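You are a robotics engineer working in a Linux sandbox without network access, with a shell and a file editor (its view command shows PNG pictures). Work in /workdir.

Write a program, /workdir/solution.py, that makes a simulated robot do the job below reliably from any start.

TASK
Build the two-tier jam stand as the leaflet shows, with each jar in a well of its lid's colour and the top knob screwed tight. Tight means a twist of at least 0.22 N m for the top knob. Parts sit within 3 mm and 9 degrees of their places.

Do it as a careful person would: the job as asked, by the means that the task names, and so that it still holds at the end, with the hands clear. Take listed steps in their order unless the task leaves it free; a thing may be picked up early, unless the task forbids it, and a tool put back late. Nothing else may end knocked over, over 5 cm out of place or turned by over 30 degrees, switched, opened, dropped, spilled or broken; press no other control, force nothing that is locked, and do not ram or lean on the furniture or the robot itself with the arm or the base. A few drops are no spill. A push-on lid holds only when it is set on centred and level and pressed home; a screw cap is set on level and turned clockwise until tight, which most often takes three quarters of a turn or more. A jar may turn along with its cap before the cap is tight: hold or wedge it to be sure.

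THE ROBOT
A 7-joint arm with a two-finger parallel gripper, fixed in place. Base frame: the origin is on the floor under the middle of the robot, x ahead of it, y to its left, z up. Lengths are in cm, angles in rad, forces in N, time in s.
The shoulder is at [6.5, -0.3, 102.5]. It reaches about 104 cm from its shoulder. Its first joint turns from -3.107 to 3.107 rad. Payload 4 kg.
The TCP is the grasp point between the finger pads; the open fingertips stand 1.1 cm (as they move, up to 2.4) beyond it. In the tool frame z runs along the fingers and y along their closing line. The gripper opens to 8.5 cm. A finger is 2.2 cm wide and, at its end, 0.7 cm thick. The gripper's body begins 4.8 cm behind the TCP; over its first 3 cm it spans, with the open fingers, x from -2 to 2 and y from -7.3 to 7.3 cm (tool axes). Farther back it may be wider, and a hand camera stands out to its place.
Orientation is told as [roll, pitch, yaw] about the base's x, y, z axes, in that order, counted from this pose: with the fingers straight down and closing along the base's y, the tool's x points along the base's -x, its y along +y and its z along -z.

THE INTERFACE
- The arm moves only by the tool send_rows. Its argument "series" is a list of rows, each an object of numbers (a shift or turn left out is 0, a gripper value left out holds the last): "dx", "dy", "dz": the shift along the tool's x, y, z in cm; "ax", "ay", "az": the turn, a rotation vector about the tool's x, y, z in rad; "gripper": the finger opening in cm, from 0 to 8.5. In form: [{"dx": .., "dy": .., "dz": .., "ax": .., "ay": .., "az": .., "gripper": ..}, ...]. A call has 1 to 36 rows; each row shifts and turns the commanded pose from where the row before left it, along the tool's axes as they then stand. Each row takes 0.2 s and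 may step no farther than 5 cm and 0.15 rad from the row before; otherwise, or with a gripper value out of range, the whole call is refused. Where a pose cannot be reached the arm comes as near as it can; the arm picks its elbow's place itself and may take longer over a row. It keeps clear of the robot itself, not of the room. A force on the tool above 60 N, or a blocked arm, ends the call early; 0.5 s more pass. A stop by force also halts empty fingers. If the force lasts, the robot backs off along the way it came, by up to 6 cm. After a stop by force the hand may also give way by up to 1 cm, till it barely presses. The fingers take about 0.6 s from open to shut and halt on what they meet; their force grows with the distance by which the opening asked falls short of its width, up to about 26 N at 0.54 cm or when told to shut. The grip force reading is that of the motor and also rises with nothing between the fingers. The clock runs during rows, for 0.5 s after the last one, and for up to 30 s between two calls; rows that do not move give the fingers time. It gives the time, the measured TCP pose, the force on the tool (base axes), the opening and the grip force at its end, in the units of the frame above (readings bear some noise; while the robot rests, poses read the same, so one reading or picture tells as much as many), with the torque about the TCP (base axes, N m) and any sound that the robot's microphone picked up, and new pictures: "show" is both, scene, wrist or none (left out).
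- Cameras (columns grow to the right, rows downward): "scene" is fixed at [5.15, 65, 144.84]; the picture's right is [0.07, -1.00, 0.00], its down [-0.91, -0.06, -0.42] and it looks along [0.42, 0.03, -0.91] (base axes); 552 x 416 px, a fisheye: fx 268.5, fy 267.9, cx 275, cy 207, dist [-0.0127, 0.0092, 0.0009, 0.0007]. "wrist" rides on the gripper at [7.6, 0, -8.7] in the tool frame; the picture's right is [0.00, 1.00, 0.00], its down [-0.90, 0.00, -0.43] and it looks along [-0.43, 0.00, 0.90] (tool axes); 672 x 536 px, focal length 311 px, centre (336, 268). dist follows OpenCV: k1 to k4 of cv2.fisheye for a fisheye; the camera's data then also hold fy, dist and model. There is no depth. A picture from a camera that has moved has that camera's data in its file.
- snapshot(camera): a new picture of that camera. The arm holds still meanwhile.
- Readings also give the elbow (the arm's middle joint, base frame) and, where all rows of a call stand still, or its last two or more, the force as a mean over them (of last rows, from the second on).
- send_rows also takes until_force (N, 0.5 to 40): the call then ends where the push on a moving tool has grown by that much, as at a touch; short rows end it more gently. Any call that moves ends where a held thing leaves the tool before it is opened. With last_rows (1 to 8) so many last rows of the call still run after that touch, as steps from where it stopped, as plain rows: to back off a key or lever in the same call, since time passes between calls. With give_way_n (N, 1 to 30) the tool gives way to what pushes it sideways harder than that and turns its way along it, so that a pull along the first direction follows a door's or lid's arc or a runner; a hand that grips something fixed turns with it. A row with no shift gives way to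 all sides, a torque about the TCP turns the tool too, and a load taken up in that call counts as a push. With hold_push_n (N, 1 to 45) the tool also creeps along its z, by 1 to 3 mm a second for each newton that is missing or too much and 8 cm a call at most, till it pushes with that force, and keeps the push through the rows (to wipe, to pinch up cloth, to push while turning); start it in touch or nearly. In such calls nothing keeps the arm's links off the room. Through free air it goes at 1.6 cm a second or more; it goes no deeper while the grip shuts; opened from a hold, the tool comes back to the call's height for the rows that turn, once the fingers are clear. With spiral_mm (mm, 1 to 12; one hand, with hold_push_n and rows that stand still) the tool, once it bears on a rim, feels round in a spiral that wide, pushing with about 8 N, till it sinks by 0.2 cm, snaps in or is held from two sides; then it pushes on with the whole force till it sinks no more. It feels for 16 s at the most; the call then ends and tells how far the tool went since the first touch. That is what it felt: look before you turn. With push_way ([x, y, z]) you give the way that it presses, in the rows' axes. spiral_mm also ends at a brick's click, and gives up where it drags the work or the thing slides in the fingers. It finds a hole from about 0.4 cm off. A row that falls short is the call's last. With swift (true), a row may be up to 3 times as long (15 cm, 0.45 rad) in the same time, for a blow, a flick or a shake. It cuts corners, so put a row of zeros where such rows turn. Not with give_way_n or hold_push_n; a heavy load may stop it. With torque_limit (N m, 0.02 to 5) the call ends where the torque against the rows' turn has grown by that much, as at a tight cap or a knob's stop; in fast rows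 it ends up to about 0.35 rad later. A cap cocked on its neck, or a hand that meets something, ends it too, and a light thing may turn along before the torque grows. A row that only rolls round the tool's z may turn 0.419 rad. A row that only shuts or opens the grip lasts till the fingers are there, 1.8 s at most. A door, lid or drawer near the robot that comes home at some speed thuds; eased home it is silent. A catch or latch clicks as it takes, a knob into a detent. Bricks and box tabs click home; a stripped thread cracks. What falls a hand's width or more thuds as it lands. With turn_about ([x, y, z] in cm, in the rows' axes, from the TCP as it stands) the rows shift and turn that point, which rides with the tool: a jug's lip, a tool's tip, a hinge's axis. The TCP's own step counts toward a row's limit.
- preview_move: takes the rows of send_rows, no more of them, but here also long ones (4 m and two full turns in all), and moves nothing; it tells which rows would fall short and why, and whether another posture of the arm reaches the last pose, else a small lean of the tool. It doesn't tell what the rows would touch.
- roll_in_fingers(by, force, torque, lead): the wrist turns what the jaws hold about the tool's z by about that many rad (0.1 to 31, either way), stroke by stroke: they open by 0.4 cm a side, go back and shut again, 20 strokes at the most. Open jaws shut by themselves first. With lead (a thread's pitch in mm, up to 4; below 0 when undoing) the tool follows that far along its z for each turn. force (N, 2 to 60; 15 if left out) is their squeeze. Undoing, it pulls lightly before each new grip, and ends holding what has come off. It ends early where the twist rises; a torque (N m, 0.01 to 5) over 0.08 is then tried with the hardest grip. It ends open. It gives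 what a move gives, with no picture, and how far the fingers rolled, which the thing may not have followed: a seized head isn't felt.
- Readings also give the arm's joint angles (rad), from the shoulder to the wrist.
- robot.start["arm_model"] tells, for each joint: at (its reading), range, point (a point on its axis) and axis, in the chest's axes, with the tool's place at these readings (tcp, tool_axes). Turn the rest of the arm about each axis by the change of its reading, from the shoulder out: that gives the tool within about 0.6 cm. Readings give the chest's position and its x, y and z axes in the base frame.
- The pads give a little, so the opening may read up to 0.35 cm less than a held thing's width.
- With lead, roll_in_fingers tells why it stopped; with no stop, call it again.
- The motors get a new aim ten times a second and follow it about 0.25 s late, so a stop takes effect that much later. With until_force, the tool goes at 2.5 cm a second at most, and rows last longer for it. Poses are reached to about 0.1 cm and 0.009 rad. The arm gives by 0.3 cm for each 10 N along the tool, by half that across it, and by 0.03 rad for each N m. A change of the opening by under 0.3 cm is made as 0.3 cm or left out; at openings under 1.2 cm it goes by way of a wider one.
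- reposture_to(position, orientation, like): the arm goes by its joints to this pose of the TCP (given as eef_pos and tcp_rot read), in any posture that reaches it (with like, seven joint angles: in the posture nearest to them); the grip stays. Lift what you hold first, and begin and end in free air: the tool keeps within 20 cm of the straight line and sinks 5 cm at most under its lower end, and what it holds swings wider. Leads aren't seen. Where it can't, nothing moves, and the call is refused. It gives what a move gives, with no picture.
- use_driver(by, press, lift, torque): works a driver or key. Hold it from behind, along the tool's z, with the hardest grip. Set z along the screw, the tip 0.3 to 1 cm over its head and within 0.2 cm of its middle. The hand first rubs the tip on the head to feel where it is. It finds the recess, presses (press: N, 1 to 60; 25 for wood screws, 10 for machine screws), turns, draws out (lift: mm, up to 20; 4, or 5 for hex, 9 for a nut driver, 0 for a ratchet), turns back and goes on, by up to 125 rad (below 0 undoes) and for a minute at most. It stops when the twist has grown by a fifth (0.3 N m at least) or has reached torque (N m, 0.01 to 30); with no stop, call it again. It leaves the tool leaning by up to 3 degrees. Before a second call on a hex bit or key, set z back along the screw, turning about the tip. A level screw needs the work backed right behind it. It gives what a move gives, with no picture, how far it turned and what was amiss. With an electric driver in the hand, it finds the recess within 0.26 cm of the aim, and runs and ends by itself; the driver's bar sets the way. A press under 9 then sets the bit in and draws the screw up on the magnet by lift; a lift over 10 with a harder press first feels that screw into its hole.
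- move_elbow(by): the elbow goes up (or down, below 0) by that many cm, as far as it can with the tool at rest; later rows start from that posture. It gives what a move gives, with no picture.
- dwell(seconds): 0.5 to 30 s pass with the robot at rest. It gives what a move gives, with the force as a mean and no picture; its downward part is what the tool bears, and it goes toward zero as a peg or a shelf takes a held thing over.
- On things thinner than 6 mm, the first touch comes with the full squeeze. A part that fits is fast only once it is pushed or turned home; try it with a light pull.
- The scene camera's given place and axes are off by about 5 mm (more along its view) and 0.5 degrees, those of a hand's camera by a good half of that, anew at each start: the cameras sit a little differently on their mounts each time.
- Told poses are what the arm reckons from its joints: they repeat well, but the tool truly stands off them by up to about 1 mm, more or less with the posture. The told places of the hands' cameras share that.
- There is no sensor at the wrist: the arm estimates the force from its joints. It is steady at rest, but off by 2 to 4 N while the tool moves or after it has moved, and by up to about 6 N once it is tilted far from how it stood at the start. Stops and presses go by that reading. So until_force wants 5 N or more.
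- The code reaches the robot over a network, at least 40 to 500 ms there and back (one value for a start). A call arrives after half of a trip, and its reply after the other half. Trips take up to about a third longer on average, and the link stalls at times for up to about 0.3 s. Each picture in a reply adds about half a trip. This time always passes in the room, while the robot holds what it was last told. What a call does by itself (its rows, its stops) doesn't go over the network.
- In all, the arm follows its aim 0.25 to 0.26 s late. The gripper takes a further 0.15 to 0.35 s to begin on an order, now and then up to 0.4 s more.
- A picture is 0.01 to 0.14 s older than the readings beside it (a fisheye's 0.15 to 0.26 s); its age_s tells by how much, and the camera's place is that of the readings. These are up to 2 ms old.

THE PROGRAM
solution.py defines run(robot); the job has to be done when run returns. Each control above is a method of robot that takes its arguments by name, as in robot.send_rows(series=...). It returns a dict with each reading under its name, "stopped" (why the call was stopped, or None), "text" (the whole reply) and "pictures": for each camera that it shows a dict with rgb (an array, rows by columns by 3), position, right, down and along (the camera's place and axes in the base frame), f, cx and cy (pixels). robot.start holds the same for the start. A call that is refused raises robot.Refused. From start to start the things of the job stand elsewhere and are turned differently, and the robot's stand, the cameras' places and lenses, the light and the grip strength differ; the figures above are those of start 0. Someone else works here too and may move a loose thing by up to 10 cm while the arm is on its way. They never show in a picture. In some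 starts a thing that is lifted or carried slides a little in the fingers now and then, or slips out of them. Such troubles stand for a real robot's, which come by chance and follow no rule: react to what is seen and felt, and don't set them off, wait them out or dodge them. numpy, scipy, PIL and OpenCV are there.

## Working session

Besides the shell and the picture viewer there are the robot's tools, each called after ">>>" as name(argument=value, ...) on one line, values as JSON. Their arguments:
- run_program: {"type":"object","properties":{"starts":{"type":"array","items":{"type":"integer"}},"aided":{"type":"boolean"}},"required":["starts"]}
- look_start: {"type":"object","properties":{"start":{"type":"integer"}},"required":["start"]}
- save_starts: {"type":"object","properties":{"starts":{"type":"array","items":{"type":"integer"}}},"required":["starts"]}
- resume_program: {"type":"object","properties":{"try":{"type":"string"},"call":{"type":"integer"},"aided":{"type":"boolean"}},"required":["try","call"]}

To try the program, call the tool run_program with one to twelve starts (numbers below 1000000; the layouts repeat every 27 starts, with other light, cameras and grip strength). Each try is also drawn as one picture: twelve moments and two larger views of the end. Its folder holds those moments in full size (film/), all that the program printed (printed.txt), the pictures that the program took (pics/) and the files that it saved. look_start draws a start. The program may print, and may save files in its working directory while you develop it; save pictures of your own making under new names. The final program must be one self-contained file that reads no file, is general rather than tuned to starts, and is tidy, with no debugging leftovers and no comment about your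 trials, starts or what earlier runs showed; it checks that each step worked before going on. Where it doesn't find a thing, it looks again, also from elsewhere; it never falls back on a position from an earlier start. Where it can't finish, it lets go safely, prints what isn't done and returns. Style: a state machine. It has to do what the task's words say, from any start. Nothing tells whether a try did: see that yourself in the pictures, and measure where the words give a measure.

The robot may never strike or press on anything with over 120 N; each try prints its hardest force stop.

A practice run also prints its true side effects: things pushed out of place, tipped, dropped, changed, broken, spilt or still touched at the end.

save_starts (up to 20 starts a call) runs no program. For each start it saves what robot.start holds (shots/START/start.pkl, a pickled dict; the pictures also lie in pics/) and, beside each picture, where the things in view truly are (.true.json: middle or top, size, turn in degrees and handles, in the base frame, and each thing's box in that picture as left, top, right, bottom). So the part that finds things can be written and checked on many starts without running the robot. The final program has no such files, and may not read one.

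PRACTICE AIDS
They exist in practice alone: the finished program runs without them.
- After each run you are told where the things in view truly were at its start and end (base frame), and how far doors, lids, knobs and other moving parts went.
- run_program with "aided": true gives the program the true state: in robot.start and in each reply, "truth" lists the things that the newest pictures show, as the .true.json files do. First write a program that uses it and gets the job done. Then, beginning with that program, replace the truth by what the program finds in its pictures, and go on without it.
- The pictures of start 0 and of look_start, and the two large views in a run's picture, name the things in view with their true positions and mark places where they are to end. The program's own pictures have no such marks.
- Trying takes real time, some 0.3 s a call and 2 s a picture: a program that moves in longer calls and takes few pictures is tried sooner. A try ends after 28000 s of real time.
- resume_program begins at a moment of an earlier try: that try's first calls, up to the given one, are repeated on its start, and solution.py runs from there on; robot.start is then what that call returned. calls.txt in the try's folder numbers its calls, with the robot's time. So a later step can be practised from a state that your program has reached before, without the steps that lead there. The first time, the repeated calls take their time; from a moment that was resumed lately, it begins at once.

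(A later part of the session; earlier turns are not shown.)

View /workdir/pics/ends_039.png

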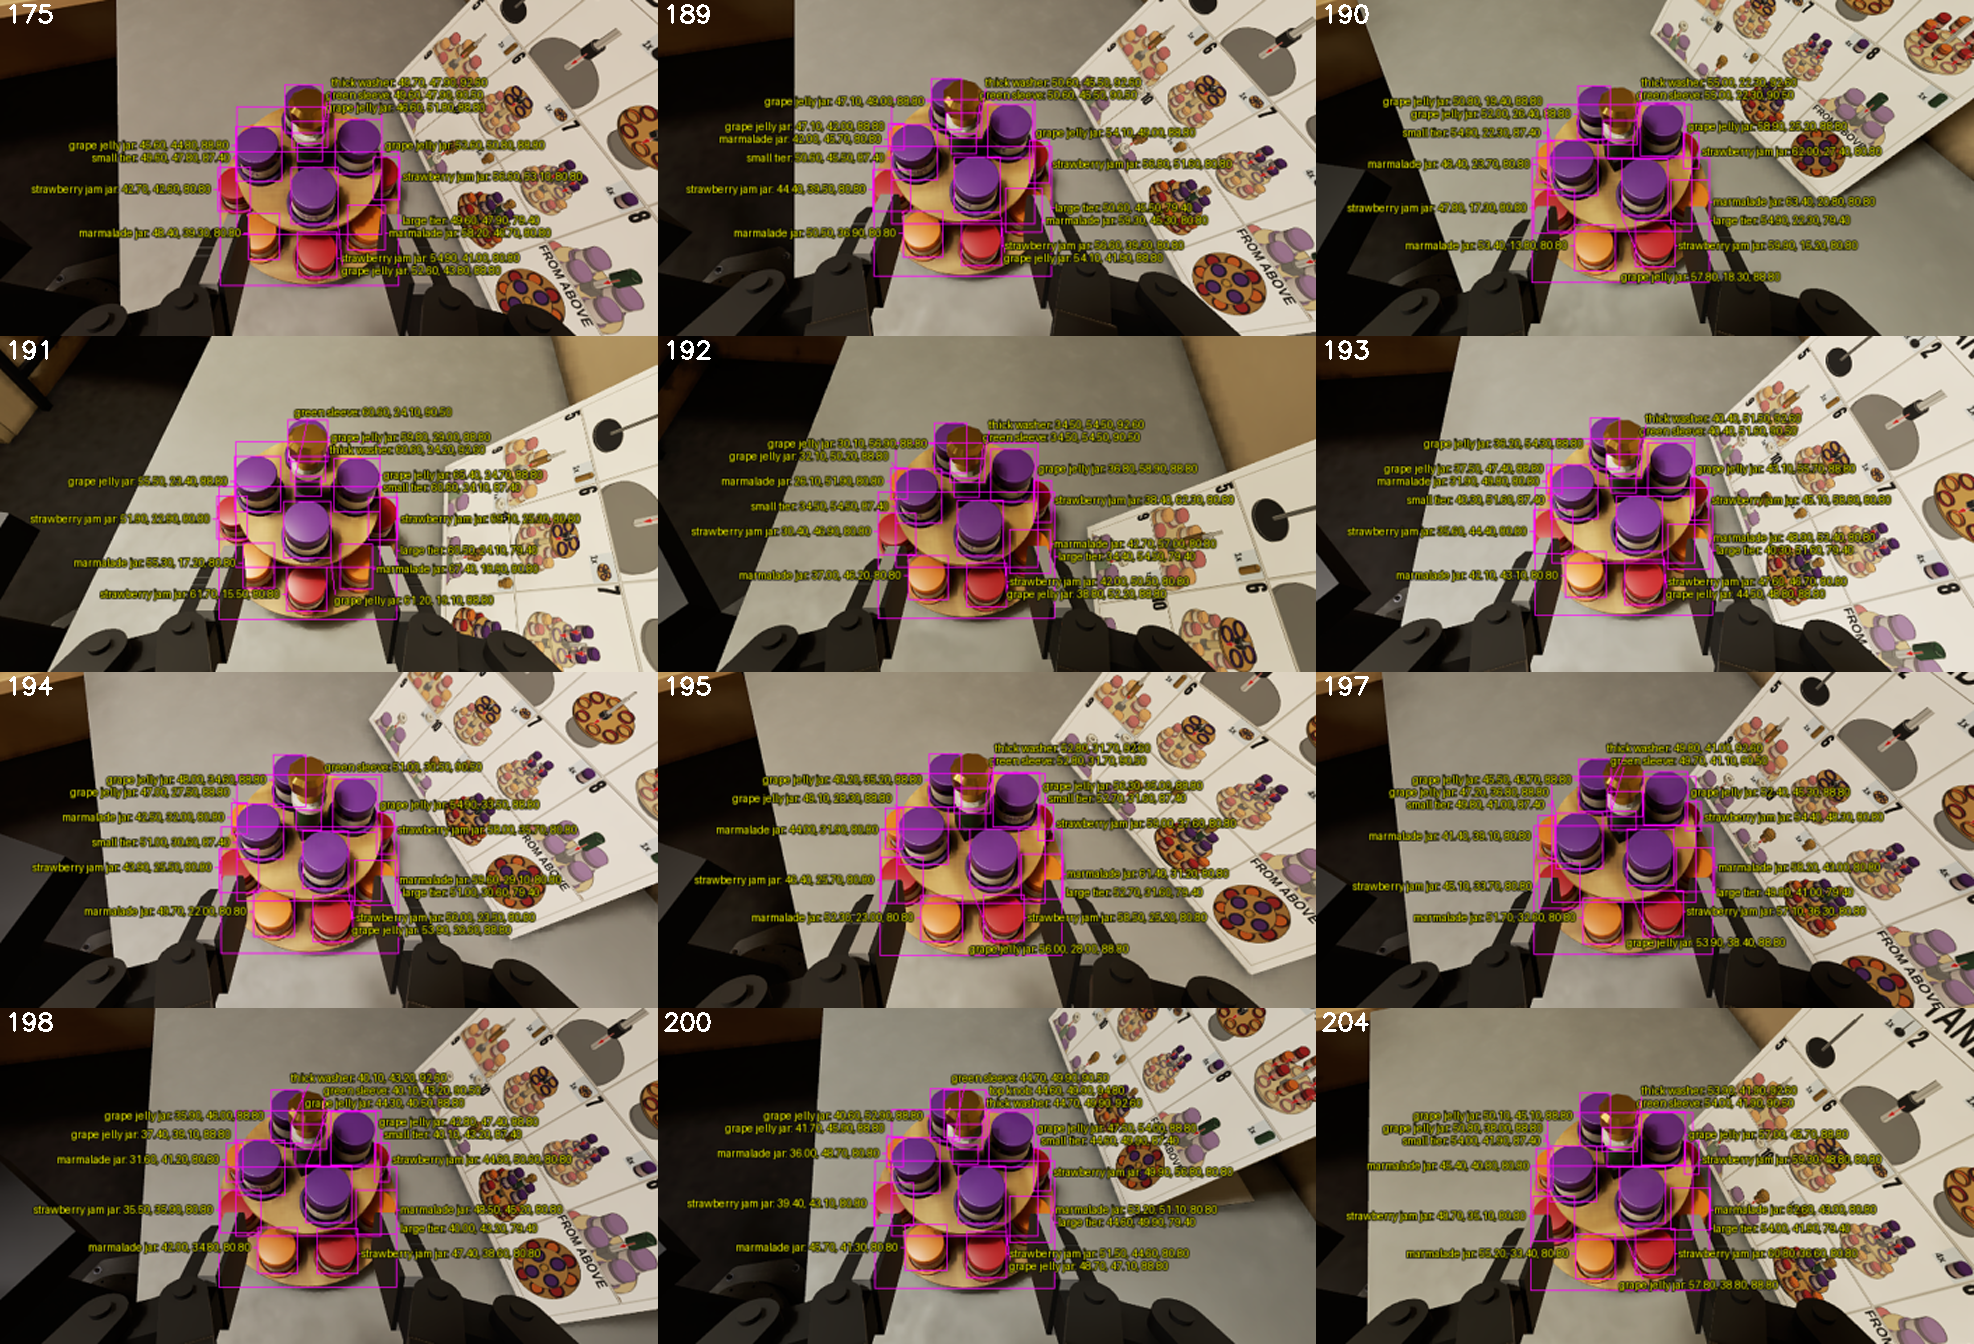

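```bash
cd /workdir && ls; ls /tmp/off.py && cat /tmp/off.py; ls -d */ ; cat dev/ends.py
```

```text
build.sh
dev
keep
log.txt
pics
runs
shots
solution.py
src
src_v15
src_v16
src_v17
src_v18
src_v19
src_v20
src_v21
src_v22
src_v23
src_v24
src_v25
start0
/tmp/off.py
import numpy as np
# large(x,y,yaw) | small | red | orange | purple
D='''110|62.2 25.5 114|62.1 25.5 -64|58.6 33.4 70.1 29.0 54.3 21.9 65.7 17.5|54.1 28.5 59.0 17.4 70.3 22.5 65.2 33.6|64.3 21.0 59.9 29.9 66.5 27.7 57.7 23.2
112|37.2 53.5 -30|37.2 53.5 -31|32.7 46.0 44.7 49.0 41.5 61.0 29.6 57.8|39.4 45.1 45.6 55.6 34.9 61.8 28.8 51.3|39.7 57.8 34.6 49.2 32.9 56.0 41.4 50.9
115|50.3 43.8 -121|50.3 43.8 148|45.9 36.4 54.7 51.2 57.8 39.2 42.8 48.2|52.4 35.3 58.7 45.8 48.3 52.3 42.0 41.6|53.0 48.0 47.7 39.6 54.5 41.1 46.2 46.5
122|42.7 51.1 -50|42.7 51.1 40|48.3 44.5 49.4 56.6 36.1 45.6|51.4 50.4 42.0 42.5|46.4 54.3 39.5 54.9 45.9 47.3 38.8 47.9
123|53.9 41.9 142|53.9 41.9 -127|48.6 35.1 60.8 36.6 59.2 48.8 47.1 47.2|55.0 33.3 52.8 50.5 62.6 42.9 45.4 40.7|57.8 38.9 51.0 38.0 49.9 44.9 56.9 45.9
124|35.1 45.9 -129|35.1 45.9 51|29.6 39.1 40.6 52.5 28.3 51.4 41.8 40.4|26.4 45.0 43.7 46.7 34.1 54.5 35.9 37.3|38.3 49.6 31.9 42.0 31.2 49.0 38.9 42.7
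125|50.6 34.4 41|50.6 34.3 131|44.1 28.7 56.2 27.8 57.2 40.0 44.9 41.0|42.0 35.1 59.2 33.7 51.2 43.0 49.9 25.7|54.3 37.6 53.8 30.6 47.4 38.1 46.8 31.1
126|53.9 32.9 -144|53.8 32.9 126|46.8 27.8 60.9 38.0 58.9 25.8 48.8 40.0|52.5 24.3 55.2 41.5 45.4 34.2 62.5 31.4|57.9 35.8 49.8 29.9 56.7 28.9 51.0 37.0
127|59.2 8.1 -174|59.1 8.1 7|50.5 7.3 67.8 9.1 60.0 -0.4|65.9 2.6 53.7 1.4 52.4 13.7|64.1 8.8 54.2 7.5 58.6 13.1 59.8 3.2
129|47.0 46.5 -3|46.9 46.5 -96|46.5 37.9 55.7 46.0 38.3 47.0 47.4 55.2|41.2 53.1 52.7 40.0 53.5 52.3 40.5 40.7|47.5 51.4 46.4 41.6 51.8 45.9 42.0 47.1
132|48.4 44.3 47|48.3 44.3 -132|42.0 50.2 54.6 38.3 54.2 50.6 42.5 37.9|57.0 44.6 39.7 44.0 48.6 35.7 48.0 53.0|44.6 47.6 51.6 47.9 45.0 40.6 52.0 41.0
133|29.9 39.5 27|29.9 39.4 28|22.1 35.5 37.7 43.4 26.0 47.2 33.8 31.7|27.2 31.3 32.6 47.7 21.7 42.2 38.2 36.7|27.6 43.8 25.4 37.1 34.3 41.7 32.2 35.0'''
for l in D.split('\n'):
    s,L,S,R,O,P=[np.array(x.split(),float) for x in l.split('|')]; out=[]
    for T,J,r,a in((L,R,8.7,0),(L,O,8.7,45),(S,P,5.0,0)):
        W=T[0]+1j*T[1]+r*np.exp(1j*np.radians(T[2]+a+90*np.arange(4)))
        out+=[abs(W-z).min() for z in J[::2]+1j*J[1::2]]
    print(int(s[0]),len(out),'jars, largest offset %.2f cm'%max(out))
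dev/
keep/
pics/
runs/
shots/
src/
src_v15/
src_v16/
src_v17/
src_v18/
src_v19/
src_v20/
src_v21/
src_v22/
src_v23/
src_v24/
src_v25/
start0/
import cv2,sys,glob,numpy as np
F=sorted(glob.glob(f'/workdir/runs/{sys.argv[1]}_*/film.png')); ims=[]
for f in F:
    im=cv2.imread(f)[680:920,740:1210]; im=cv2.resize(im,None,fx=1.4,fy=1.4,interpolation=cv2.INTER_CUBIC)
    cv2.putText(im,f.split('start')[1].split('/')[0],(5,22),0,.8,(255,255,255),2); ims.append(im)
while len(ims)%3: ims.append(0*ims[0])
cv2.imwrite(f'/workdir/pics/ends_{sys.argv[1]}.png',np.vstack([np.hstack(ims[i:i+3]) for i in range(0,len(ims),3)]))
```

```bash
cd /workdir && ls runs | tail -13; ls runs/039_start194 runs/039_start194/film 2>/dev/null | head -50; for d in runs/039_*; do echo "== $d"; cat $d/printed.txt | tail -4; done; tail -12 runs/039_start194/calls.txt | cut -c1-300
```

```text
038_start186
039_start175
039_start189
039_start190
039_start191
039_start192
039_start193
039_start194
039_start195
039_start197
039_start198
039_start200
039_start204
runs/039_start194:
calls.txt
film
film.png
pics
printed.txt
solution.py

runs/039_start194/film:
00_0s.png
01_44s.png
02_102s.png
03_148s.png
04_221s.png
05_360s.png
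06_499s.png
07_770s.png
08_901s.png
09_1059s.png
10_1310s.png
11_1513s.png
== runs/039_start175
The stand is built, with each jar in its well and the knob tight.
== runs/039_start189
The stand is built, with each jar in its well and the knob tight.
== runs/039_start190
The stand is built, with each jar in its well and the knob tight.
== runs/039_start191
The stand is built, with each jar in its well and the knob tight.
== runs/039_start192
The stand is built, with each jar in its well and the knob tight.
== runs/039_start193
The stand is built, with each jar in its well and the knob tight.
== runs/039_start194
The stand is built, with each jar in its well and the knob tight.
== runs/039_start195
The stand is built, with each jar in its well and the knob tight.
== runs/039_start197
The stand is built, with each jar in its well and the knob tight.
== runs/039_start198
APPROACH: a pose was out of reach
The stand is built, with each jar in its well and the knob tight.
== runs/039_start200
The stand is built, with each jar in its well and the knob tight.
== runs/039_start204
The stand is built, with each jar in its well and the knob tight.
538 1464.3 s send_rows
539 1476.8 s roll_in_fingers
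540 1477.8 s send_rows
541 1480.4 s send_rows
542 1492.3 s reposture_to
543 1494.2 s send_rows
544 1495.2 s send_rows
545 1502.3 s send_rows
546 1503.3 s send_rows
547 1510.5 s send_rows
548 1511.4 s send_rows
549 1513.3 s send_rows
```

```bash
cd /workdir && grep -n -i -E "open\(|imwrite|imread|pickle|truth|np\.save|np\.load|trial|earlier run|start [0-9]+|debug|TODO" solution.py; sed -n 1,80p solution.py
```

```text
"""Builds the two-tier jam stand of the leaflet.

The hand camera finds the parts by colour, locates them by fitting their outlines and
calibrates itself on them. A planner picks hand poses that are in reach and clear of
the other things. A state machine works through the leaflet's steps and checks each.
Lengths are in cm, angles in rad, all in the robot's base frame unless said otherwise.
"""
from collections import Counter, namedtuple
from enum import Enum
from itertools import islice

import cv2
import numpy as np
from scipy.spatial.transform import Rotation

UP = np.array([0.0, 0.0, 1.0])
TABLE = 74.0
HIGH = 106.0  # a hand at this height is above everything on the table


# ---------------------------------------------------------------- geometry

def wrap(angle, period=2 * np.pi):
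    return (angle + period / 2) % period - period / 2


def unit(v):
    return v / max(np.linalg.norm(v), 1e-9)


def ramp(x, low, high):
    """0 at low, 1 at high."""
    return np.clip((x - low) / (high - low), 0, 1)


def way(angle):
    """The level unit vector at this angle, or one for each of an array of angles."""
    return np.stack([np.cos(angle), np.sin(angle), np.zeros_like(angle)], -1)


def circle(count):
    return way((np.arange(count) + 0.5) * 2 * np.pi / max(count, 1))


def apart(a, b):
    """The level distance between points."""
    a, b = np.asarray(a), np.asarray(b)
    return np.hypot(a[..., 0] - b[..., 0], a[..., 1] - b[..., 1])


def bearing(a, b):
    """The direction in which b lies from a."""
    a, b = np.asarray(a), np.asarray(b)
    return np.arctan2(b[..., 1] - a[..., 1], b[..., 0] - a[..., 0])


def at_height(point, z):
    return np.array([point[0], point[1], z], float)


def combinations(*lists):
    """All ways to take one value from each list, as rows."""
    return np.stack(np.meshgrid(*lists, indexing="ij"), -1).reshape(-1, len(lists)).astype(float)


def separation(*gaps):
    """The signed distance that results from gaps along directions at right angles."""
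    outside = np.sqrt(sum(np.maximum(gap, 0) ** 2 for gap in gaps))
    widest = gaps[0]
    for gap in gaps[1:]:
        widest = np.maximum(widest, gap)
    return outside + np.minimum(widest, 0)


def rot(vector):
    return Rotation.from_rotvec(vector).as_matrix()


def rotvec(matrix):
    return Rotation.from_matrix(matrix).as_rotvec()
```

>>> run_program(starts=[196,199,201,203,205,206,207,209,210,212,213,215])

```text
start 196: the program ran to its end; ended at 1726 s after 597 calls; force stops 0; side effects: none; picture: runs/040_start196/film.png
truly, at the start (base frame, cm): jam stand foot middle [55.9, 52.1, 84.3], turned -114.0 degrees; large tier middle [37.9, 72.2, 75.4], turned -124.0 degrees; small tier middle [89.0, 27.6, 75.4], turned 109.0 degrees; strawberry jam jar middle [76.4, -3.3, 76.1], turned 171.0 degrees; marmalade jar middle [64.4, 21.1, 76.1], turned 58.0 degrees; strawberry jam jar middle [40.3, 46.6, 76.1], turned -10.0 degrees; marmalade jar middle [54.5, 25.5, 76.1], turned 126.0 degrees; strawberry jam jar middle [59.5, 15.4, 76.1], turned -136.0 degrees; marmalade jar middle [68.7, 34.9, 76.1], turned 27.0 degrees; strawberry jam jar middle [66.0, 11.3, 76.1], turned 89.0 degrees; marmalade jar middle [96.9, 7.6, 76.1], turned 146.0 degrees; grape jelly jar middle [43.4, 37.9, 76.1], turned -83.0 degrees; grape jelly jar middle [72.9, 5.3, 76.1], turned -89.0 degrees; grape jelly jar middle [62.8, 30.2, 76.1], turned 139.0 degrees; grape jelly jar middle [72.5, 23.8, 76.1], turned -35.0 degrees; short black sleeve middle [15.8, 57.4, 75.0], turned 11.0 degrees
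truly, at the end (base frame, cm): large tier middle [48.7, 45.0, 79.4], turned -118.0 degrees; small tier middle [48.7, 45.0, 87.4], turned 152.0 degrees; strawberry jam jar middle [44.6, 37.3, 80.8], turned -172.0 degrees; marmalade jar middle [51.1, 36.7, 80.8], turned 77.0 degrees; strawberry jam jar middle [52.7, 52.7, 80.8], turned 1.0 degrees; marmalade jar middle [57.0, 47.5, 80.8], turned 156.0 degrees; strawberry jam jar middle [56.3, 40.9, 80.8], turned -97.0 degrees; marmalade jar middle [46.2, 53.4, 80.8], turned 36.0 degrees; strawberry jam jar middle [41.0, 49.1, 80.8], turned 118.0 degrees; marmalade jar middle [40.4, 42.5, 80.8], turned -152.0 degrees; grape jelly jar middle [44.3, 47.4, 88.8], turned -123.0 degrees; grape jelly jar middle [46.3, 40.7, 88.8], turned -48.0 degrees; grape jelly jar middle [51.0, 49.3, 88.8], turned 159.0 degrees; grape jelly jar middle [53.0, 42.6, 88.8], turned -57.0 degrees; green sleeve middle [48.7, 45.1, 90.5], turned 77.0 degrees; thick washer middle [48.7, 45.1, 92.6], turned -180.0 degrees
The stand is built, with each jar in its well and the knob tight.

start 199: the program ran to its end; ended at 1665 s after 605 calls; force stops 0; side effects: none; picture: runs/040_start199/film.png
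truly, at the start (base frame, cm): jam stand foot middle [22.0, 42.9, 84.3], turned 63.0 degrees; large tier middle [17.6, 73.4, 75.4], turned 45.0 degrees; small tier middle [54.2, 45.4, 75.4], turned -40.0 degrees; strawberry jam jar middle [37.5, 39.3, 76.1], turned -131.0 degrees; marmalade jar middle [69.5, 42.4, 76.1], turned 88.0 degrees; strawberry jam jar middle [37.8, 30.7, 76.1], turned 53.0 degrees; marmalade jar middle [42.4, 25.1, 76.1], turned -43.0 degrees; strawberry jam jar middle [28.7, 59.0, 76.1], turned 60.0 degrees; marmalade jar middle [51.5, 22.0, 76.1], turned -37.0 degrees; strawberry jam jar middle [63.8, 24.2, 76.1], turned -110.0 degrees; marmalade jar middle [34.7, 23.8, 76.1], turned -35.0 degrees; grape jelly jar middle [7.9, 50.1, 76.1], turned 55.0 degrees; grape jelly jar middle [53.2, 8.8, 76.1], turned -27.0 degrees; grape jelly jar middle [31.1, 32.8, 76.1], turned -52.0 degrees; grape jelly jar middle [44.9, 14.2, 76.1], turned 163.0 degrees; short black sleeve middle [-1.6, 52.4, 75.0], turned -31.0 degrees
truly, at the end (base frame, cm): jam stand foot middle [22.0, 42.9, 84.3], turned 63.0 degrees; large tier middle [22.1, 43.0, 79.4], turned 63.0 degrees; small tier middle [22.0, 42.9, 87.4], turned -26.0 degrees; strawberry jam jar middle [26.0, 50.7, 80.8], turned -84.0 degrees; marmalade jar middle [24.7, 34.7, 80.8], turned 85.0 degrees; strawberry jam jar middle [29.7, 38.9, 80.8], turned 67.0 degrees; marmalade jar middle [30.3, 45.6, 80.8], turned -2.0 degrees; strawberry jam jar middle [14.4, 46.9, 80.8], turned 56.0 degrees; marmalade jar middle [13.8, 40.3, 80.8], turned 17.0 degrees; strawberry jam jar middle [18.1, 35.2, 80.8], turned -32.0 degrees; grape jelly jar middle [24.2, 47.4, 88.8], turned 0.0 degrees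; grape jelly jar middle [19.9, 38.4, 88.8], turned 32.0 degrees; grape jelly jar middle [17.5, 45.1, 88.8], turned 34.0 degrees; grape jelly jar middle [26.5, 40.8, 88.8], turned -113.0 degrees; long brass sleeve middle [22.0, 43.0, 83.4], turned -107.0 degrees; green sleeve middle [22.1, 43.0, 90.5], turned 171.0 degrees
CARRY: stopped in row 4: the held thing left the tool; the commanded pose is now the measured one
The purple jar has slipped out of the fingers.
SEARCH: a pose was out of reach
The stand is built, with each jar in its well and the knob tight.

start 201: the program ran to its end; ended at 1593 s after 573 calls; force stops 0; side effects: none; picture: runs/040_start201/film.png
truly, at the start (base frame, cm): jam stand foot middle [64.8, 27.6, 84.3], turned -96.0 degrees; large tier middle [62.2, 55.5, 75.4], turned -94.0 degrees; small tier middle [62.4, -1.2, 75.4], turned -83.0 degrees; strawberry jam jar middle [35.5, -14.5, 76.1], turned 134.0 degrees; marmalade jar middle [69.9, -20.4, 76.1], turned -62.0 degrees; strawberry jam jar middle [50.7, 33.7, 76.1], turned -5.0 degrees; marmalade jar middle [50.0, 17.3, 76.1], turned -178.0 degrees; strawberry jam jar middle [66.5, 13.0, 76.1], turned -8.0 degrees; marmalade jar middle [59.4, -16.9, 76.1], turned -111.0 degrees; strawberry jam jar middle [45.2, -30.7, 76.1], turned -141.0 degrees; marmalade jar middle [38.1, 16.6, 76.1], turned 112.0 degrees; grape jelly jar middle [36.5, 7.8, 76.1], turned 161.0 degrees; grape jelly jar middle [49.8, 7.4, 76.1], turned 77.0 degrees; grape jelly jar middle [50.8, -0.9, 76.1], turned -91.0 degrees; grape jelly jar middle [44.9, -7.2, 76.1], turned -106.0 degrees; short black sleeve middle [46.3, 66.3, 75.0], turned -94.0 degrees
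truly, at the end (base frame, cm): large tier middle [58.9, 30.7, 79.4], turned -75.0 degrees; small tier middle [58.9, 30.7, 87.4], turned -72.0 degrees; strawberry jam jar middle [61.1, 22.3, 80.8], turned -180.0 degrees; marmalade jar middle [54.7, 23.2, 80.8], turned -18.0 degrees; strawberry jam jar middle [56.6, 39.1, 80.8], turned -16.0 degrees; marmalade jar middle [63.2, 38.2, 80.8], turned -170.0 degrees; strawberry jam jar middle [67.3, 32.9, 80.8], turned 20.0 degrees; marmalade jar middle [51.4, 35.0, 80.8], turned -56.0 degrees; strawberry jam jar middle [50.5, 28.4, 80.8], turned -41.0 degrees; marmalade jar middle [66.5, 26.4, 80.8], turned 121.0 degrees; grape jelly jar middle [57.5, 35.4, 88.8], turned -135.0 degrees; grape jelly jar middle [63.6, 32.2, 88.8], turned 97.0 degrees; grape jelly jar middle [60.5, 26.0, 88.8], turned -33.0 degrees; grape jelly jar middle [54.1, 29.1, 88.8], turned -65.0 degrees; green sleeve middle [58.9, 30.8, 90.5], turned 137.0 degrees; thick washer middle [59.0, 30.8, 92.6], turned -17.0 degrees
The stand is built, with each jar in its well and the knob tight.

start 203: the program ran to its end; ended at 1487 s after 573 calls; force stops 0; side effects: none; picture: runs/040_start203/film.png
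truly, at the start (base frame, cm): jam stand foot middle [49.3, 53.4, 84.3], turned -150.0 degrees; large tier middle [28.2, 65.9, 75.4], turned -47.0 degrees; small tier middle [67.4, 41.6, 75.4], turned -8.0 degrees; strawberry jam jar middle [64.4, 19.7, 76.1], turned -137.0 degrees; marmalade jar middle [72.9, 22.7, 76.1], turned 133.0 degrees; strawberry jam jar middle [55.4, 29.8, 76.1], turned -108.0 degrees; marmalade jar middle [52.6, 21.2, 76.1], turned -25.0 degrees; strawberry jam jar middle [48.6, 36.5, 76.1], turned -134.0 degrees; marmalade jar middle [40.4, 33.2, 76.1], turned 118.0 degrees; strawberry jam jar middle [67.6, 10.0, 76.1], turned 87.0 degrees; marmalade jar middle [87.8, 34.0, 76.1], turned -19.0 degrees; grape jelly jar middle [45.7, 28.0, 76.1], turned 154.0 degrees; grape jelly jar middle [79.8, 15.3, 76.1], turned 152.0 degrees; grape jelly jar middle [76.5, 8.9, 76.1], turned 83.0 degrees; grape jelly jar middle [72.0, 4.0, 76.1], turned 154.0 degrees; short black sleeve middle [6.0, 66.9, 75.0], turned -180.0 degrees
truly, at the end (base frame, cm): large tier middle [42.9, 51.1, 79.4], turned -51.0 degrees; small tier middle [42.8, 51.1, 87.4], turned 40.0 degrees; strawberry jam jar middle [48.4, 44.4, 80.8], turned -94.0 degrees; marmalade jar middle [34.2, 52.0, 80.8], turned 176.0 degrees; strawberry jam jar middle [37.3, 57.7, 80.8], turned -92.0 degrees; marmalade jar middle [51.5, 50.3, 80.8], turned 14.0 degrees; strawberry jam jar middle [49.5, 56.6, 80.8], turned -155.0 degrees; marmalade jar middle [43.8, 59.8, 80.8], turned 99.0 degrees; strawberry jam jar middle [36.2, 45.6, 80.8], turned 180.0 degrees; marmalade jar middle [42.0, 42.5, 80.8], turned 9.0 degrees; grape jelly jar middle [46.6, 54.3, 88.8], turned 171.0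 degrees; grape jelly jar middle [39.6, 55.0, 88.8], turned -162.0 degrees; grape jelly jar middle [46.1, 47.2, 88.8], turned 167.0 degrees; grape jelly jar middle [39.0, 47.9, 88.8], turned -155.0 degrees; green sleeve middle [42.8, 51.1, 90.5], turned 123.0 degrees; thick washer middle [42.9, 51.1, 92.6], turned 122.0 degrees
The stand is built, with each jar in its well and the knob tight.

start 205: the program ran to its end; ended at 1542 s after 553 calls; force stops 0; side effects: none; picture: runs/040_start205/film.png
truly, at the start (base frame, cm): jam stand foot middle [35.1, 45.9, 84.3], turned -39.0 degrees; large tier middle [12.5, 68.3, 75.4], turned 130.0 degrees; small tier middle [52.7, 40.2, 75.4], turned 50.0 degrees; strawberry jam jar middle [59.3, 12.7, 76.1], turned -49.0 degrees; marmalade jar middle [59.4, 25.8, 76.1], turned -45.0 degrees; strawberry jam jar middle [43.0, 30.5, 76.1], turned 139.0 degrees; marmalade jar middle [37.6, 22.1, 76.1], turned 118.0 degrees; strawberry jam jar middle [44.1, 57.3, 76.1], turned -1.0 degrees; marmalade jar middle [19.2, 38.5, 76.1], turned -42.0 degrees; strawberry jam jar middle [48.6, 14.9, 76.1], turned 56.0 degrees; marmalade jar middle [74.4, 26.6, 76.1], turned -121.0 degrees; grape jelly jar middle [28.2, 35.0, 76.1], turned -110.0 degrees; grape jelly jar middle [59.5, 3.8, 76.1], turned -23.0 degrees; grape jelly jar middle [70.6, 47.2, 76.1], turned 170.0 degrees; grape jelly jar middle [68.2, 11.4, 76.1], turned 122.0 degrees; short black sleeve middle [4.4, 53.1, 75.0], turned 95.0 degrees
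truly, at the end (base frame, cm): large tier middle [35.1, 45.9, 79.4], turned -129.0 degrees; small tier middle [35.1, 45.9, 87.4], turned 52.0 degrees; strawberry jam jar middle [29.6, 39.2, 80.8], turned 27.0 degrees; marmalade jar middle [26.5, 45.0, 80.8], turned -5.0 degrees; strawberry jam jar middle [40.6, 52.5, 80.8], turned 139.0 degrees; marmalade jar middle [43.8, 46.7, 80.8], turned 148.0 degrees; strawberry jam jar middle [28.3, 51.4, 80.8], turned -4.0 degrees; marmalade jar middle [34.1, 54.5, 80.8], turned -65.0 degrees; strawberry jam jar middle [41.8, 40.3, 80.8], turned 116.0 degrees; marmalade jar middle [35.9, 37.3, 80.8], turned -92.0 degrees; grape jelly jar middle [38.1, 49.7, 88.8], turned -126.0 degrees; grape jelly jar middle [32.1, 41.9, 88.8], turned 30.0 degrees; grape jelly jar middle [31.1, 48.9, 88.8], turned 167.0 degrees; grape jelly jar middle [39.0, 42.8, 88.8], turned -166.0 degrees; green sleeve middle [35.1, 45.9, 90.5], turned 20.0 degrees; thick washer middle [35.1, 45.9, 92.6], turned -14.0 degrees
The stand is built, with each jar in its well and the knob tight.

start 206: the program ran to its end; ended at 1378 s after 505 calls; force stops 0; side effects: none; picture: runs/040_start206/film.png
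truly, at the start (base frame, cm): jam stand foot middle [50.6, 34.3, 84.3], turned 131.0 degrees; small tier middle [65.4, 23.5, 75.4], turned -44.0 degrees; strawberry jam jar middle [55.1, 2.9, 76.1], turned -163.0 degrees; marmalade jar middle [81.4, -3.6, 76.1], turned -142.0 degrees; strawberry jam jar middle [31.3, 25.3, 76.1], turned -37.0 degrees; marmalade jar middle [40.1, 22.4, 76.1], turned 174.0 degrees; strawberry jam jar middle [53.6, 49.4, 76.1], turned 50.0 degrees; marmalade jar middle [49.4, 18.1, 76.1], turned -72.0 degrees; strawberry jam jar middle [52.2, 11.2, 76.1], turned 147.0 degrees; marmalade jar middle [64.6, 1.2, 76.1], turned -61.0 degrees; grape jelly jar middle [60.3, 8.8, 76.1], turned -174.0 degrees; grape jelly jar middle [70.9, 10.9, 76.1], turned -127.0 degrees; grape jelly jar middle [81.1, 21.5, 76.1], turned 177.0 degrees; grape jelly jar middle [70.4, -8.0, 76.1], turned 133.0 degrees; short black sleeve middle [37.8, 39.0, 75.0], turned 90.0 degrees; long brass sleeve middle [28.3, 41.5, 76.6], turned -136.0 degrees
truly, at the end (base frame, cm): large tier middle [50.6, 34.3, 79.4], turned 41.0 degrees; small tier middle [50.6, 34.4, 87.4], turned 130.0 degrees; strawberry jam jar middle [44.1, 28.6, 80.8], turned -161.0 degrees; marmalade jar middle [41.9, 34.9, 80.8], turned -96.0 degrees; strawberry jam jar middle [56.3, 27.8, 80.8], turned -54.0 degrees; marmalade jar middle [59.3, 33.7, 80.8], turned -170.0 degrees; strawberry jam jar middle [57.2, 40.0, 80.8], turned 43.0 degrees; strawberry jam jar middle [44.9, 40.9, 80.8], turned 149.0 degrees; marmalade jar middle [50.1, 25.7, 80.8], turned -17.0 degrees; grape jelly jar middle [54.3, 37.5, 88.8], turned -145.0 degrees; grape jelly jar middle [53.8, 30.6, 88.8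], turned -135.0 degrees; grape jelly jar middle [47.4, 38.2, 88.8], turned 157.0 degrees; grape jelly jar middle [46.8, 31.2, 88.8], turned 178.0 degrees; green sleeve middle [50.7, 34.4, 90.5], turned 146.0 degrees; thick washer middle [50.6, 34.3, 92.6], turned 10.0 degrees; top knob middle [50.6, 34.3, 94.8], turned -79.0 degrees
The stand is built, with each jar in its well and the knob tight.

start 207: the program ran to its end; ended at 1525 s after 584 calls; force stops 0; side effects: none; picture: runs/040_start207/film.png
truly, at the start (base frame, cm): jam stand foot middle [49.3, 30.6, 84.3], turned -55.0 degrees; large tier middle [27.3, 52.5, 75.4], turned -54.0 degrees; small tier middle [67.3, 20.6, 75.4], turned -63.0 degrees; strawberry jam jar middle [63.9, -8.6, 76.1], turned -100.0 degrees; marmalade jar middle [79.1, 0.5, 76.1], turned 15.0 degrees; strawberry jam jar middle [42.8, 18.8, 76.1], turned 115.0 degrees; marmalade jar middle [48.4, -0.4, 76.1], turned -118.0 degrees; strawberry jam jar middle [60.4, 38.0, 76.1], turned 92.0 degrees; marmalade jar middle [55.5, -11.0, 76.1], turned 174.0 degrees; strawberry jam jar middle [73.4, -3.8, 76.1], turned -75.0 degrees; marmalade jar middle [51.6, 14.2, 76.1], turned -26.0 degrees; grape jelly jar middle [32.2, 20.2, 76.1], turned 156.0 degrees; grape jelly jar middle [68.5, 3.0, 76.1], turned 52.0 degrees; grape jelly jar middle [60.4, 7.4, 76.1], turned 17.0 degrees; grape jelly jar middle [76.7, 9.9, 76.1], turned -16.0 degrees; short black sleeve middle [20.6, 32.0, 75.0], turned 80.0 degrees
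truly, at the end (base frame, cm): large tier middle [49.3, 30.6, 79.4], turned -145.0 degrees; small tier middle [49.3, 30.6, 87.4], turned 36.0 degrees; strawberry jam jar middle [44.3, 37.7, 80.8], turned -63.0 degrees; marmalade jar middle [40.8, 32.1, 80.8], turned 56.0 degrees; strawberry jam jar middle [56.4, 35.6, 80.8], turned 136.0 degrees; marmalade jar middle [50.7, 39.2, 80.8], turned -92.0 degrees; strawberry jam jar middle [54.4, 23.4, 80.8], turned 82.0 degrees; marmalade jar middle [47.8, 22.0, 80.8], turned -144.0 degrees; strawberry jam jar middle [42.3, 25.6, 80.8], turned 22.0 degrees; marmalade jar middle [57.9, 29.1, 80.8], turned -15.0 degrees; grape jelly jar middle [53.3, 33.5, 88.8], turned 153.0 degrees; grape jelly jar middle [46.4, 34.6, 88.8], turned 49.0 degrees; grape jelly jar middle [52.2, 26.6, 88.8], turned 8.0 degrees; grape jelly jar middle [45.3, 27.7, 88.8], turned 7.0 degrees; green sleeve middle [49.3, 30.6, 90.5], turned -148.0 degrees; thick washer middle [49.4, 30.6, 92.6], turned -146.0 degrees
The stand is built, with each jar in its well and the knob tight.

start 209: the program ran to its end; ended at 1575 s after 588 calls; force stops 0; side effects: none; picture: runs/040_start209/film.png
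truly, at the start (base frame, cm): jam stand foot middle [43.7, 38.3, 84.3], turned -46.0 degrees; large tier middle [22.4, 57.0, 75.4], turned -51.0 degrees; small tier middle [63.9, 30.3, 75.4], turned -47.0 degrees; strawberry jam jar middle [64.1, -7.4, 76.1], turned 150.0 degrees; marmalade jar middle [73.2, 19.9, 76.1], turned 152.0 degrees; strawberry jam jar middle [40.6, 22.7, 76.1], turned 150.0 degrees; marmalade jar middle [46.9, 15.8, 76.1], turned -14.0 degrees; strawberry jam jar middle [54.3, 44.5, 76.1], turned -3.0 degrees; marmalade jar middle [54.9, 1.0, 76.1], turned -126.0 degrees; strawberry jam jar middle [51.3, 22.6, 76.1], turned 54.0 degrees; marmalade jar middle [68.3, 6.3, 76.1], turned -157.0 degrees; grape jelly jar middle [32.7, 24.1, 76.1], turned -44.0 degrees; grape jelly jar middle [77.1, 7.9, 76.1], turned 22.0 degrees; grape jelly jar middle [46.0, 58.3, 76.1], turned 59.0 degrees; grape jelly jar middle [60.2, 9.2, 76.1], turned -90.0 degrees; short black sleeve middle [0.7, 55.1, 75.0], turned 89.0 degrees
truly, at the end (base frame, cm): large tier middle [43.7, 38.3, 79.4], turned -137.0 degrees; small tier middle [43.8, 38.3, 87.4], turned -47.0 degrees; strawberry jam jar middle [37.4, 32.3, 80.8], turned 173.0 degrees; marmalade jar middle [52.4, 38.0, 80.8], turned -170.0 degrees; strawberry jam jar middle [50.0, 44.2, 80.8], turned 145.0 degrees; marmalade jar middle [43.9, 47.0, 80.8], turned 17.0 degrees; strawberry jam jar middle [49.7, 31.9, 80.8], turned 5.0 degrees; marmalade jar middle [35.0, 38.5, 80.8], turned -73.0 degrees; strawberry jam jar middle [37.8, 44.6, 80.8], turned 54.0 degrees; marmalade jar middle [43.5, 29.7, 80.8], turned -132.0 degrees; grape jelly jar middle [47.3, 41.7, 88.8], turned -41.0 degrees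; grape jelly jar middle [40.1, 34.8, 88.8], turned 57.0 degrees; grape jelly jar middle [40.3, 42.0, 88.8], turned 22.0 degrees; grape jelly jar middle [47.1, 34.6, 88.8], turned -88.0 degrees; green sleeve middle [43.8, 38.3, 90.5], turned -159.0 degrees; thick washer middle [43.8, 38.4, 92.6], turned 170.0 degrees
CARRY: stopped in row 9: the held thing left the tool; the commanded pose is now the measured one
The orange jar has slipped out of the fingers.
The stand is built, with each jar in its well and the knob tight.

start 210: the program ran to its end; ended at 1418 s after 550 calls; force stops 0; side effects: none; picture: runs/040_start210/film.png
truly, at the start (base frame, cm): jam stand foot middle [46.9, 46.5, 84.3], turned -6.0 degrees; large tier middle [27.1, 63.0, 75.4], turned 30.0 degrees; small tier middle [75.0, 24.2, 75.4], turned -144.0 degrees; strawberry jam jar middle [72.0, 1.6, 76.1], turned 66.0 degrees; marmalade jar middle [69.6, 38.4, 76.1], turned -57.0 degrees; strawberry jam jar middle [40.2, 21.0, 76.1], turned -44.0 degrees; marmalade jar middle [43.8, 14.7, 76.1], turned -38.0 degrees; strawberry jam jar middle [56.7, 18.1, 76.1], turned -24.0 degrees; marmalade jar middle [30.5, 38.6, 76.1], turned -21.0 degrees; strawberry jam jar middle [60.1, 38.1, 76.1], turned 5.0 degrees; marmalade jar middle [45.9, 7.1, 76.1], turned 47.0 degrees; grape jelly jar middle [35.1, 32.6, 76.1], turned -68.0 degrees; grape jelly jar middle [61.5, -7.7, 76.1], turned 14.0 degrees; grape jelly jar middle [52.3, 11.0, 76.1], turned 19.0 degrees; grape jelly jar middle [61.6, 3.4, 76.1], turned -106.0 degrees; short black sleeve middle [9.9, 72.9, 75.0], turned -91.0 degrees
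truly, at the end (base frame, cm): large tier middle [45.6, 42.2, 79.4], turned -13.0 degrees; small tier middle [45.6, 42.2, 87.4], turned -100.0 degrees; strawberry jam jar middle [43.6, 33.7, 80.8], turned 71.0 degrees; marmalade jar middle [41.0, 49.6, 80.8], turned -50.0 degrees; strawberry jam jar middle [54.1, 40.2, 80.8], turned -54.0 degrees; marmalade jar middle [50.2, 34.8, 80.8], turned 8.0 degrees; strawberry jam jar middle [37.2, 44.2, 80.8], turned 9.0 degrees; marmalade jar middle [52.9, 46.8, 80.8], turned -22.0 degrees; strawberry jam jar middle [47.5, 50.7, 80.8], turned 4.0 degrees; marmalade jar middle [38.3, 37.6, 80.8], turned 100.0 degrees; grape jelly jar middle [50.4, 41.3, 88.8], turned -102.0 degrees; grape jelly jar middle [44.7, 37.2, 88.8], turned 81.0 degrees; grape jelly jar middle [46.4, 47.1, 88.8], turned 55.0 degrees; grape jelly jar middle [40.6, 43.1, 88.8], turned -74.0 degrees; green sleeve middle [45.6, 42.2, 90.5], turned -22.0 degrees; thick washer middle [45.7, 42.2, 92.6], turned -155.0 degrees
The stand is built, with each jar in its well and the knob tight.

start 212: the program ran to its end; ended at 1503 s after 593 calls; force stops 0; side effects: none; picture: runs/040_start212/film.png
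truly, at the start (base frame, cm): jam stand foot middle [46.5, 36.7, 84.3], turned -45.0 degrees; large tier middle [25.3, 63.3, 75.4], turned 123.0 degrees; small tier middle [81.9, 28.5, 75.4], turned -52.0 degrees; strawberry jam jar middle [84.6, 9.8, 76.1], turned 80.0 degrees; marmalade jar middle [58.3, 30.6, 76.1], turned 45.0 degrees; strawberry jam jar middle [63.7, 9.6, 76.1], turned 102.0 degrees; marmalade jar middle [37.9, 27.7, 76.1], turned 81.0 degrees; strawberry jam jar middle [29.8, 21.1, 76.1], turned -35.0 degrees; marmalade jar middle [56.7, 43.4, 76.1], turned -58.0 degrees; strawberry jam jar middle [53.2, 11.1, 76.1], turned -38.0 degrees; marmalade jar middle [71.8, 15.2, 76.1], turned 120.0 degrees; grape jelly jar middle [40.4, 47.9, 76.1], turned -51.0 degrees; grape jelly jar middle [71.7, -7.1, 76.1], turned 49.0 degrees; grape jelly jar middle [47.9, 17.6, 76.1], turned -61.0 degrees; grape jelly jar middle [61.4, 23.8, 76.1], turned -55.0 degrees; short black sleeve middle [31.8, 44.3, 75.0], turned 29.0 degrees
truly, at the end (base frame, cm): jam stand foot middle [46.5, 36.7, 84.3], turned -45.0 degrees; large tier middle [46.5, 36.7, 79.4], turned 134.0 degrees; small tier middle [46.5, 36.8, 87.4], turned 44.0 degrees; strawberry jam jar middle [40.3, 30.7, 80.8], turned 144.0 degrees; marmalade jar middle [55.2, 36.5, 80.8], turned 95.0 degrees; strawberry jam jar middle [40.5, 43.1, 80.8], turned 112.0 degrees; marmalade jar middle [37.9, 36.9, 80.8], turned 89.0 degrees; strawberry jam jar middle [52.8, 42.8, 80.8], turned -22.0 degrees; strawberry jam jar middle [52.5, 30.5, 80.8], turned -2.0 degrees; marmalade jar middle [46.3, 28.1, 80.8], turned 141.0 degrees; grape jelly jar middle [50.0, 40.2, 88.8], turned -79.0 degrees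; grape jelly jar middle [42.8, 33.3, 88.8], turned 97.0 degrees; grape jelly jar middle [49.9, 33.2, 88.8], turned -79.0 degrees; grape jelly jar middle [43.0, 40.4, 88.8], turned -62.0 degrees; long brass sleeve middle [46.5, 36.8, 83.4], turned -104.0 degrees; green sleeve middle [46.6, 36.8, 90.5], turned 144.0 degrees
The stand is built, with each jar in its well and the knob tight.

start 213: the program ran to its end; ended at 1459 s after 558 calls; force stops 0; side effects: none; picture: runs/040_start213/film.png
truly, at the start (base frame, cm): jam stand foot middle [48.3, 44.3, 84.3], turned -42.0 degrees; large tier middle [30.4, 71.7, 75.4], turned 53.0 degrees; small tier middle [84.4, 35.5, 75.4], turned -140.0 degrees; strawberry jam jar middle [68.6, 16.8, 76.1], turned -170.0 degrees; marmalade jar middle [64.8, 44.8, 76.1], turned 153.0 degrees; strawberry jam jar middle [41.4, 24.0, 76.1], turned -40.0 degrees; marmalade jar middle [46.3, 30.0, 76.1], turned -89.0 degrees; strawberry jam jar middle [45.3, 59.1, 76.1], turned 118.0 degrees; marmalade jar middle [37.1, 37.0, 76.1], turned -131.0 degrees; strawberry jam jar middle [60.8, 11.4, 76.1], turned -93.0 degrees; marmalade jar middle [57.4, 28.4, 76.1], turned -61.0 degrees; grape jelly jar middle [67.9, 4.3, 76.1], turned -32.0 degrees; grape jelly jar middle [62.5, 33.7, 76.1], turned 97.0 degrees; grape jelly jar middle [91.0, 22.5, 76.1], turned -23.0 degrees; grape jelly jar middle [50.5, 23.5, 76.1], turned 21.0 degrees; short black sleeve middle [16.9, 56.7, 75.0], turned 35.0 degrees
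truly, at the end (base frame, cm): jam stand foot middle [48.3, 44.3, 84.3], turned -42.0 degrees; large tier middle [48.3, 44.3, 79.4], turned 47.0 degrees; small tier middle [48.3, 44.3, 87.4], turned -131.0 degrees; strawberry jam jar middle [42.0, 50.2, 80.8], turned -162.0 degrees; marmalade jar middle [57.0, 44.7, 80.8], turned -128.0 degrees; strawberry jam jar middle [54.7, 38.4, 80.8], turned -22.0 degrees; marmalade jar middle [39.7, 44.0, 80.8], turned -58.0 degrees; strawberry jam jar middle [54.2, 50.7, 80.8], turned 91.0 degrees; marmalade jar middle [48.7, 35.7, 80.8], turned -141.0 degrees; strawberry jam jar middle [42.4, 37.9, 80.8], turned -89.0 degrees; grape jelly jar middle [44.6, 47.5, 88.8], turned 44.0 degrees; grape jelly jar middle [51.6, 48.0, 88.8], turned 142.0 degrees; grape jelly jar middle [45.1, 40.6, 88.8], turned 10.0 degrees; grape jelly jar middle [52.0, 41.0, 88.8], turned 5.0 degrees; long brass sleeve middle [48.4, 44.3, 83.4], turned -126.0 degrees; green sleeve middle [48.4, 44.3, 90.5], turned 36.0 degrees
The stand is built, with each jar in its well and the knob tight.

start 215: the program ran to its end; ended at 1606 s after 578 calls; force stops 0; side effects: none; picture: runs/040_start215/film.png
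truly, at the start (base frame, cm): jam stand foot middle [50.4, 48.3, 84.3], turned -96.0 degrees; large tier middle [23.3, 63.9, 75.4], turned -40.0 degrees; small tier middle [82.8, 31.5, 75.4], turned 157.0 degrees; strawberry jam jar middle [68.3, 5.3, 76.1], turned 159.0 degrees; marmalade jar middle [60.9, 35.1, 76.1], turned 28.0 degrees; strawberry jam jar middle [33.2, 27.4, 76.1], turned 132.0 degrees; marmalade jar middle [60.9, 9.7, 76.1], turned 39.0 degrees; strawberry jam jar middle [58.5, 27.0, 76.1], turned 37.0 degrees; marmalade jar middle [53.0, 20.1, 76.1], turned 53.0 degrees; strawberry jam jar middle [82.0, 13.2, 76.1], turned 37.0 degrees; marmalade jar middle [66.8, 17.2, 76.1], turned -156.0 degrees; grape jelly jar middle [45.9, 15.1, 76.1], turned -144.0 degrees; grape jelly jar middle [75.3, 2.4, 76.1], turned 109.0 degrees; grape jelly jar middle [46.9, 26.1, 76.1], turned 151.0 degrees; grape jelly jar middle [69.7, 38.0, 76.1], turned -159.0 degrees; short black sleeve middle [15.1, 42.2, 75.0], turned -163.0 degrees
truly, at the end (base frame, cm): large tier middle [47.5, 45.6, 79.4], turned -27.0 degrees; small tier middle [47.5, 45.6, 87.4], turned 154.0 degrees; strawberry jam jar middle [39.7, 49.4, 80.8], turned -150.0 degrees; marmalade jar middle [55.7, 48.4, 80.8], turned 24.0 degrees; strawberry jam jar middle [55.2, 41.6, 80.8], turned 172.0 degrees; marmalade jar middle [39.3, 42.8, 80.8], turned 84.0 degrees; strawberry jam jar middle [51.3, 53.4, 80.8], turned 45.0 degrees; marmalade jar middle [44.7, 53.8, 80.8], turned 71.0 degrees; strawberry jam jar middle [43.7, 37.9, 80.8], turned 12.0 degrees; marmalade jar middle [50.2, 37.4, 80.8], turned -132.0 degrees; grape jelly jar middle [43.0, 47.9, 88.8], turned -143.0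 degrees; grape jelly jar middle [45.2, 41.2, 88.8], turned 152.0 degrees; grape jelly jar middle [49.6, 50.0, 88.8], turned 171.0 degrees; grape jelly jar middle [51.9, 43.4, 88.8], turned -103.0 degrees; green sleeve middle [47.5, 45.6, 90.5], turned 55.0 degrees; thick washer middle [47.6, 45.6, 92.6], turned -36.0 degrees
CARRY: stopped in row 15: the held thing left the tool; the commanded pose is now the measured one
The purple jar has slipped out of the fingers.
The stand is built, with each jar in its well and the knob tight.
```

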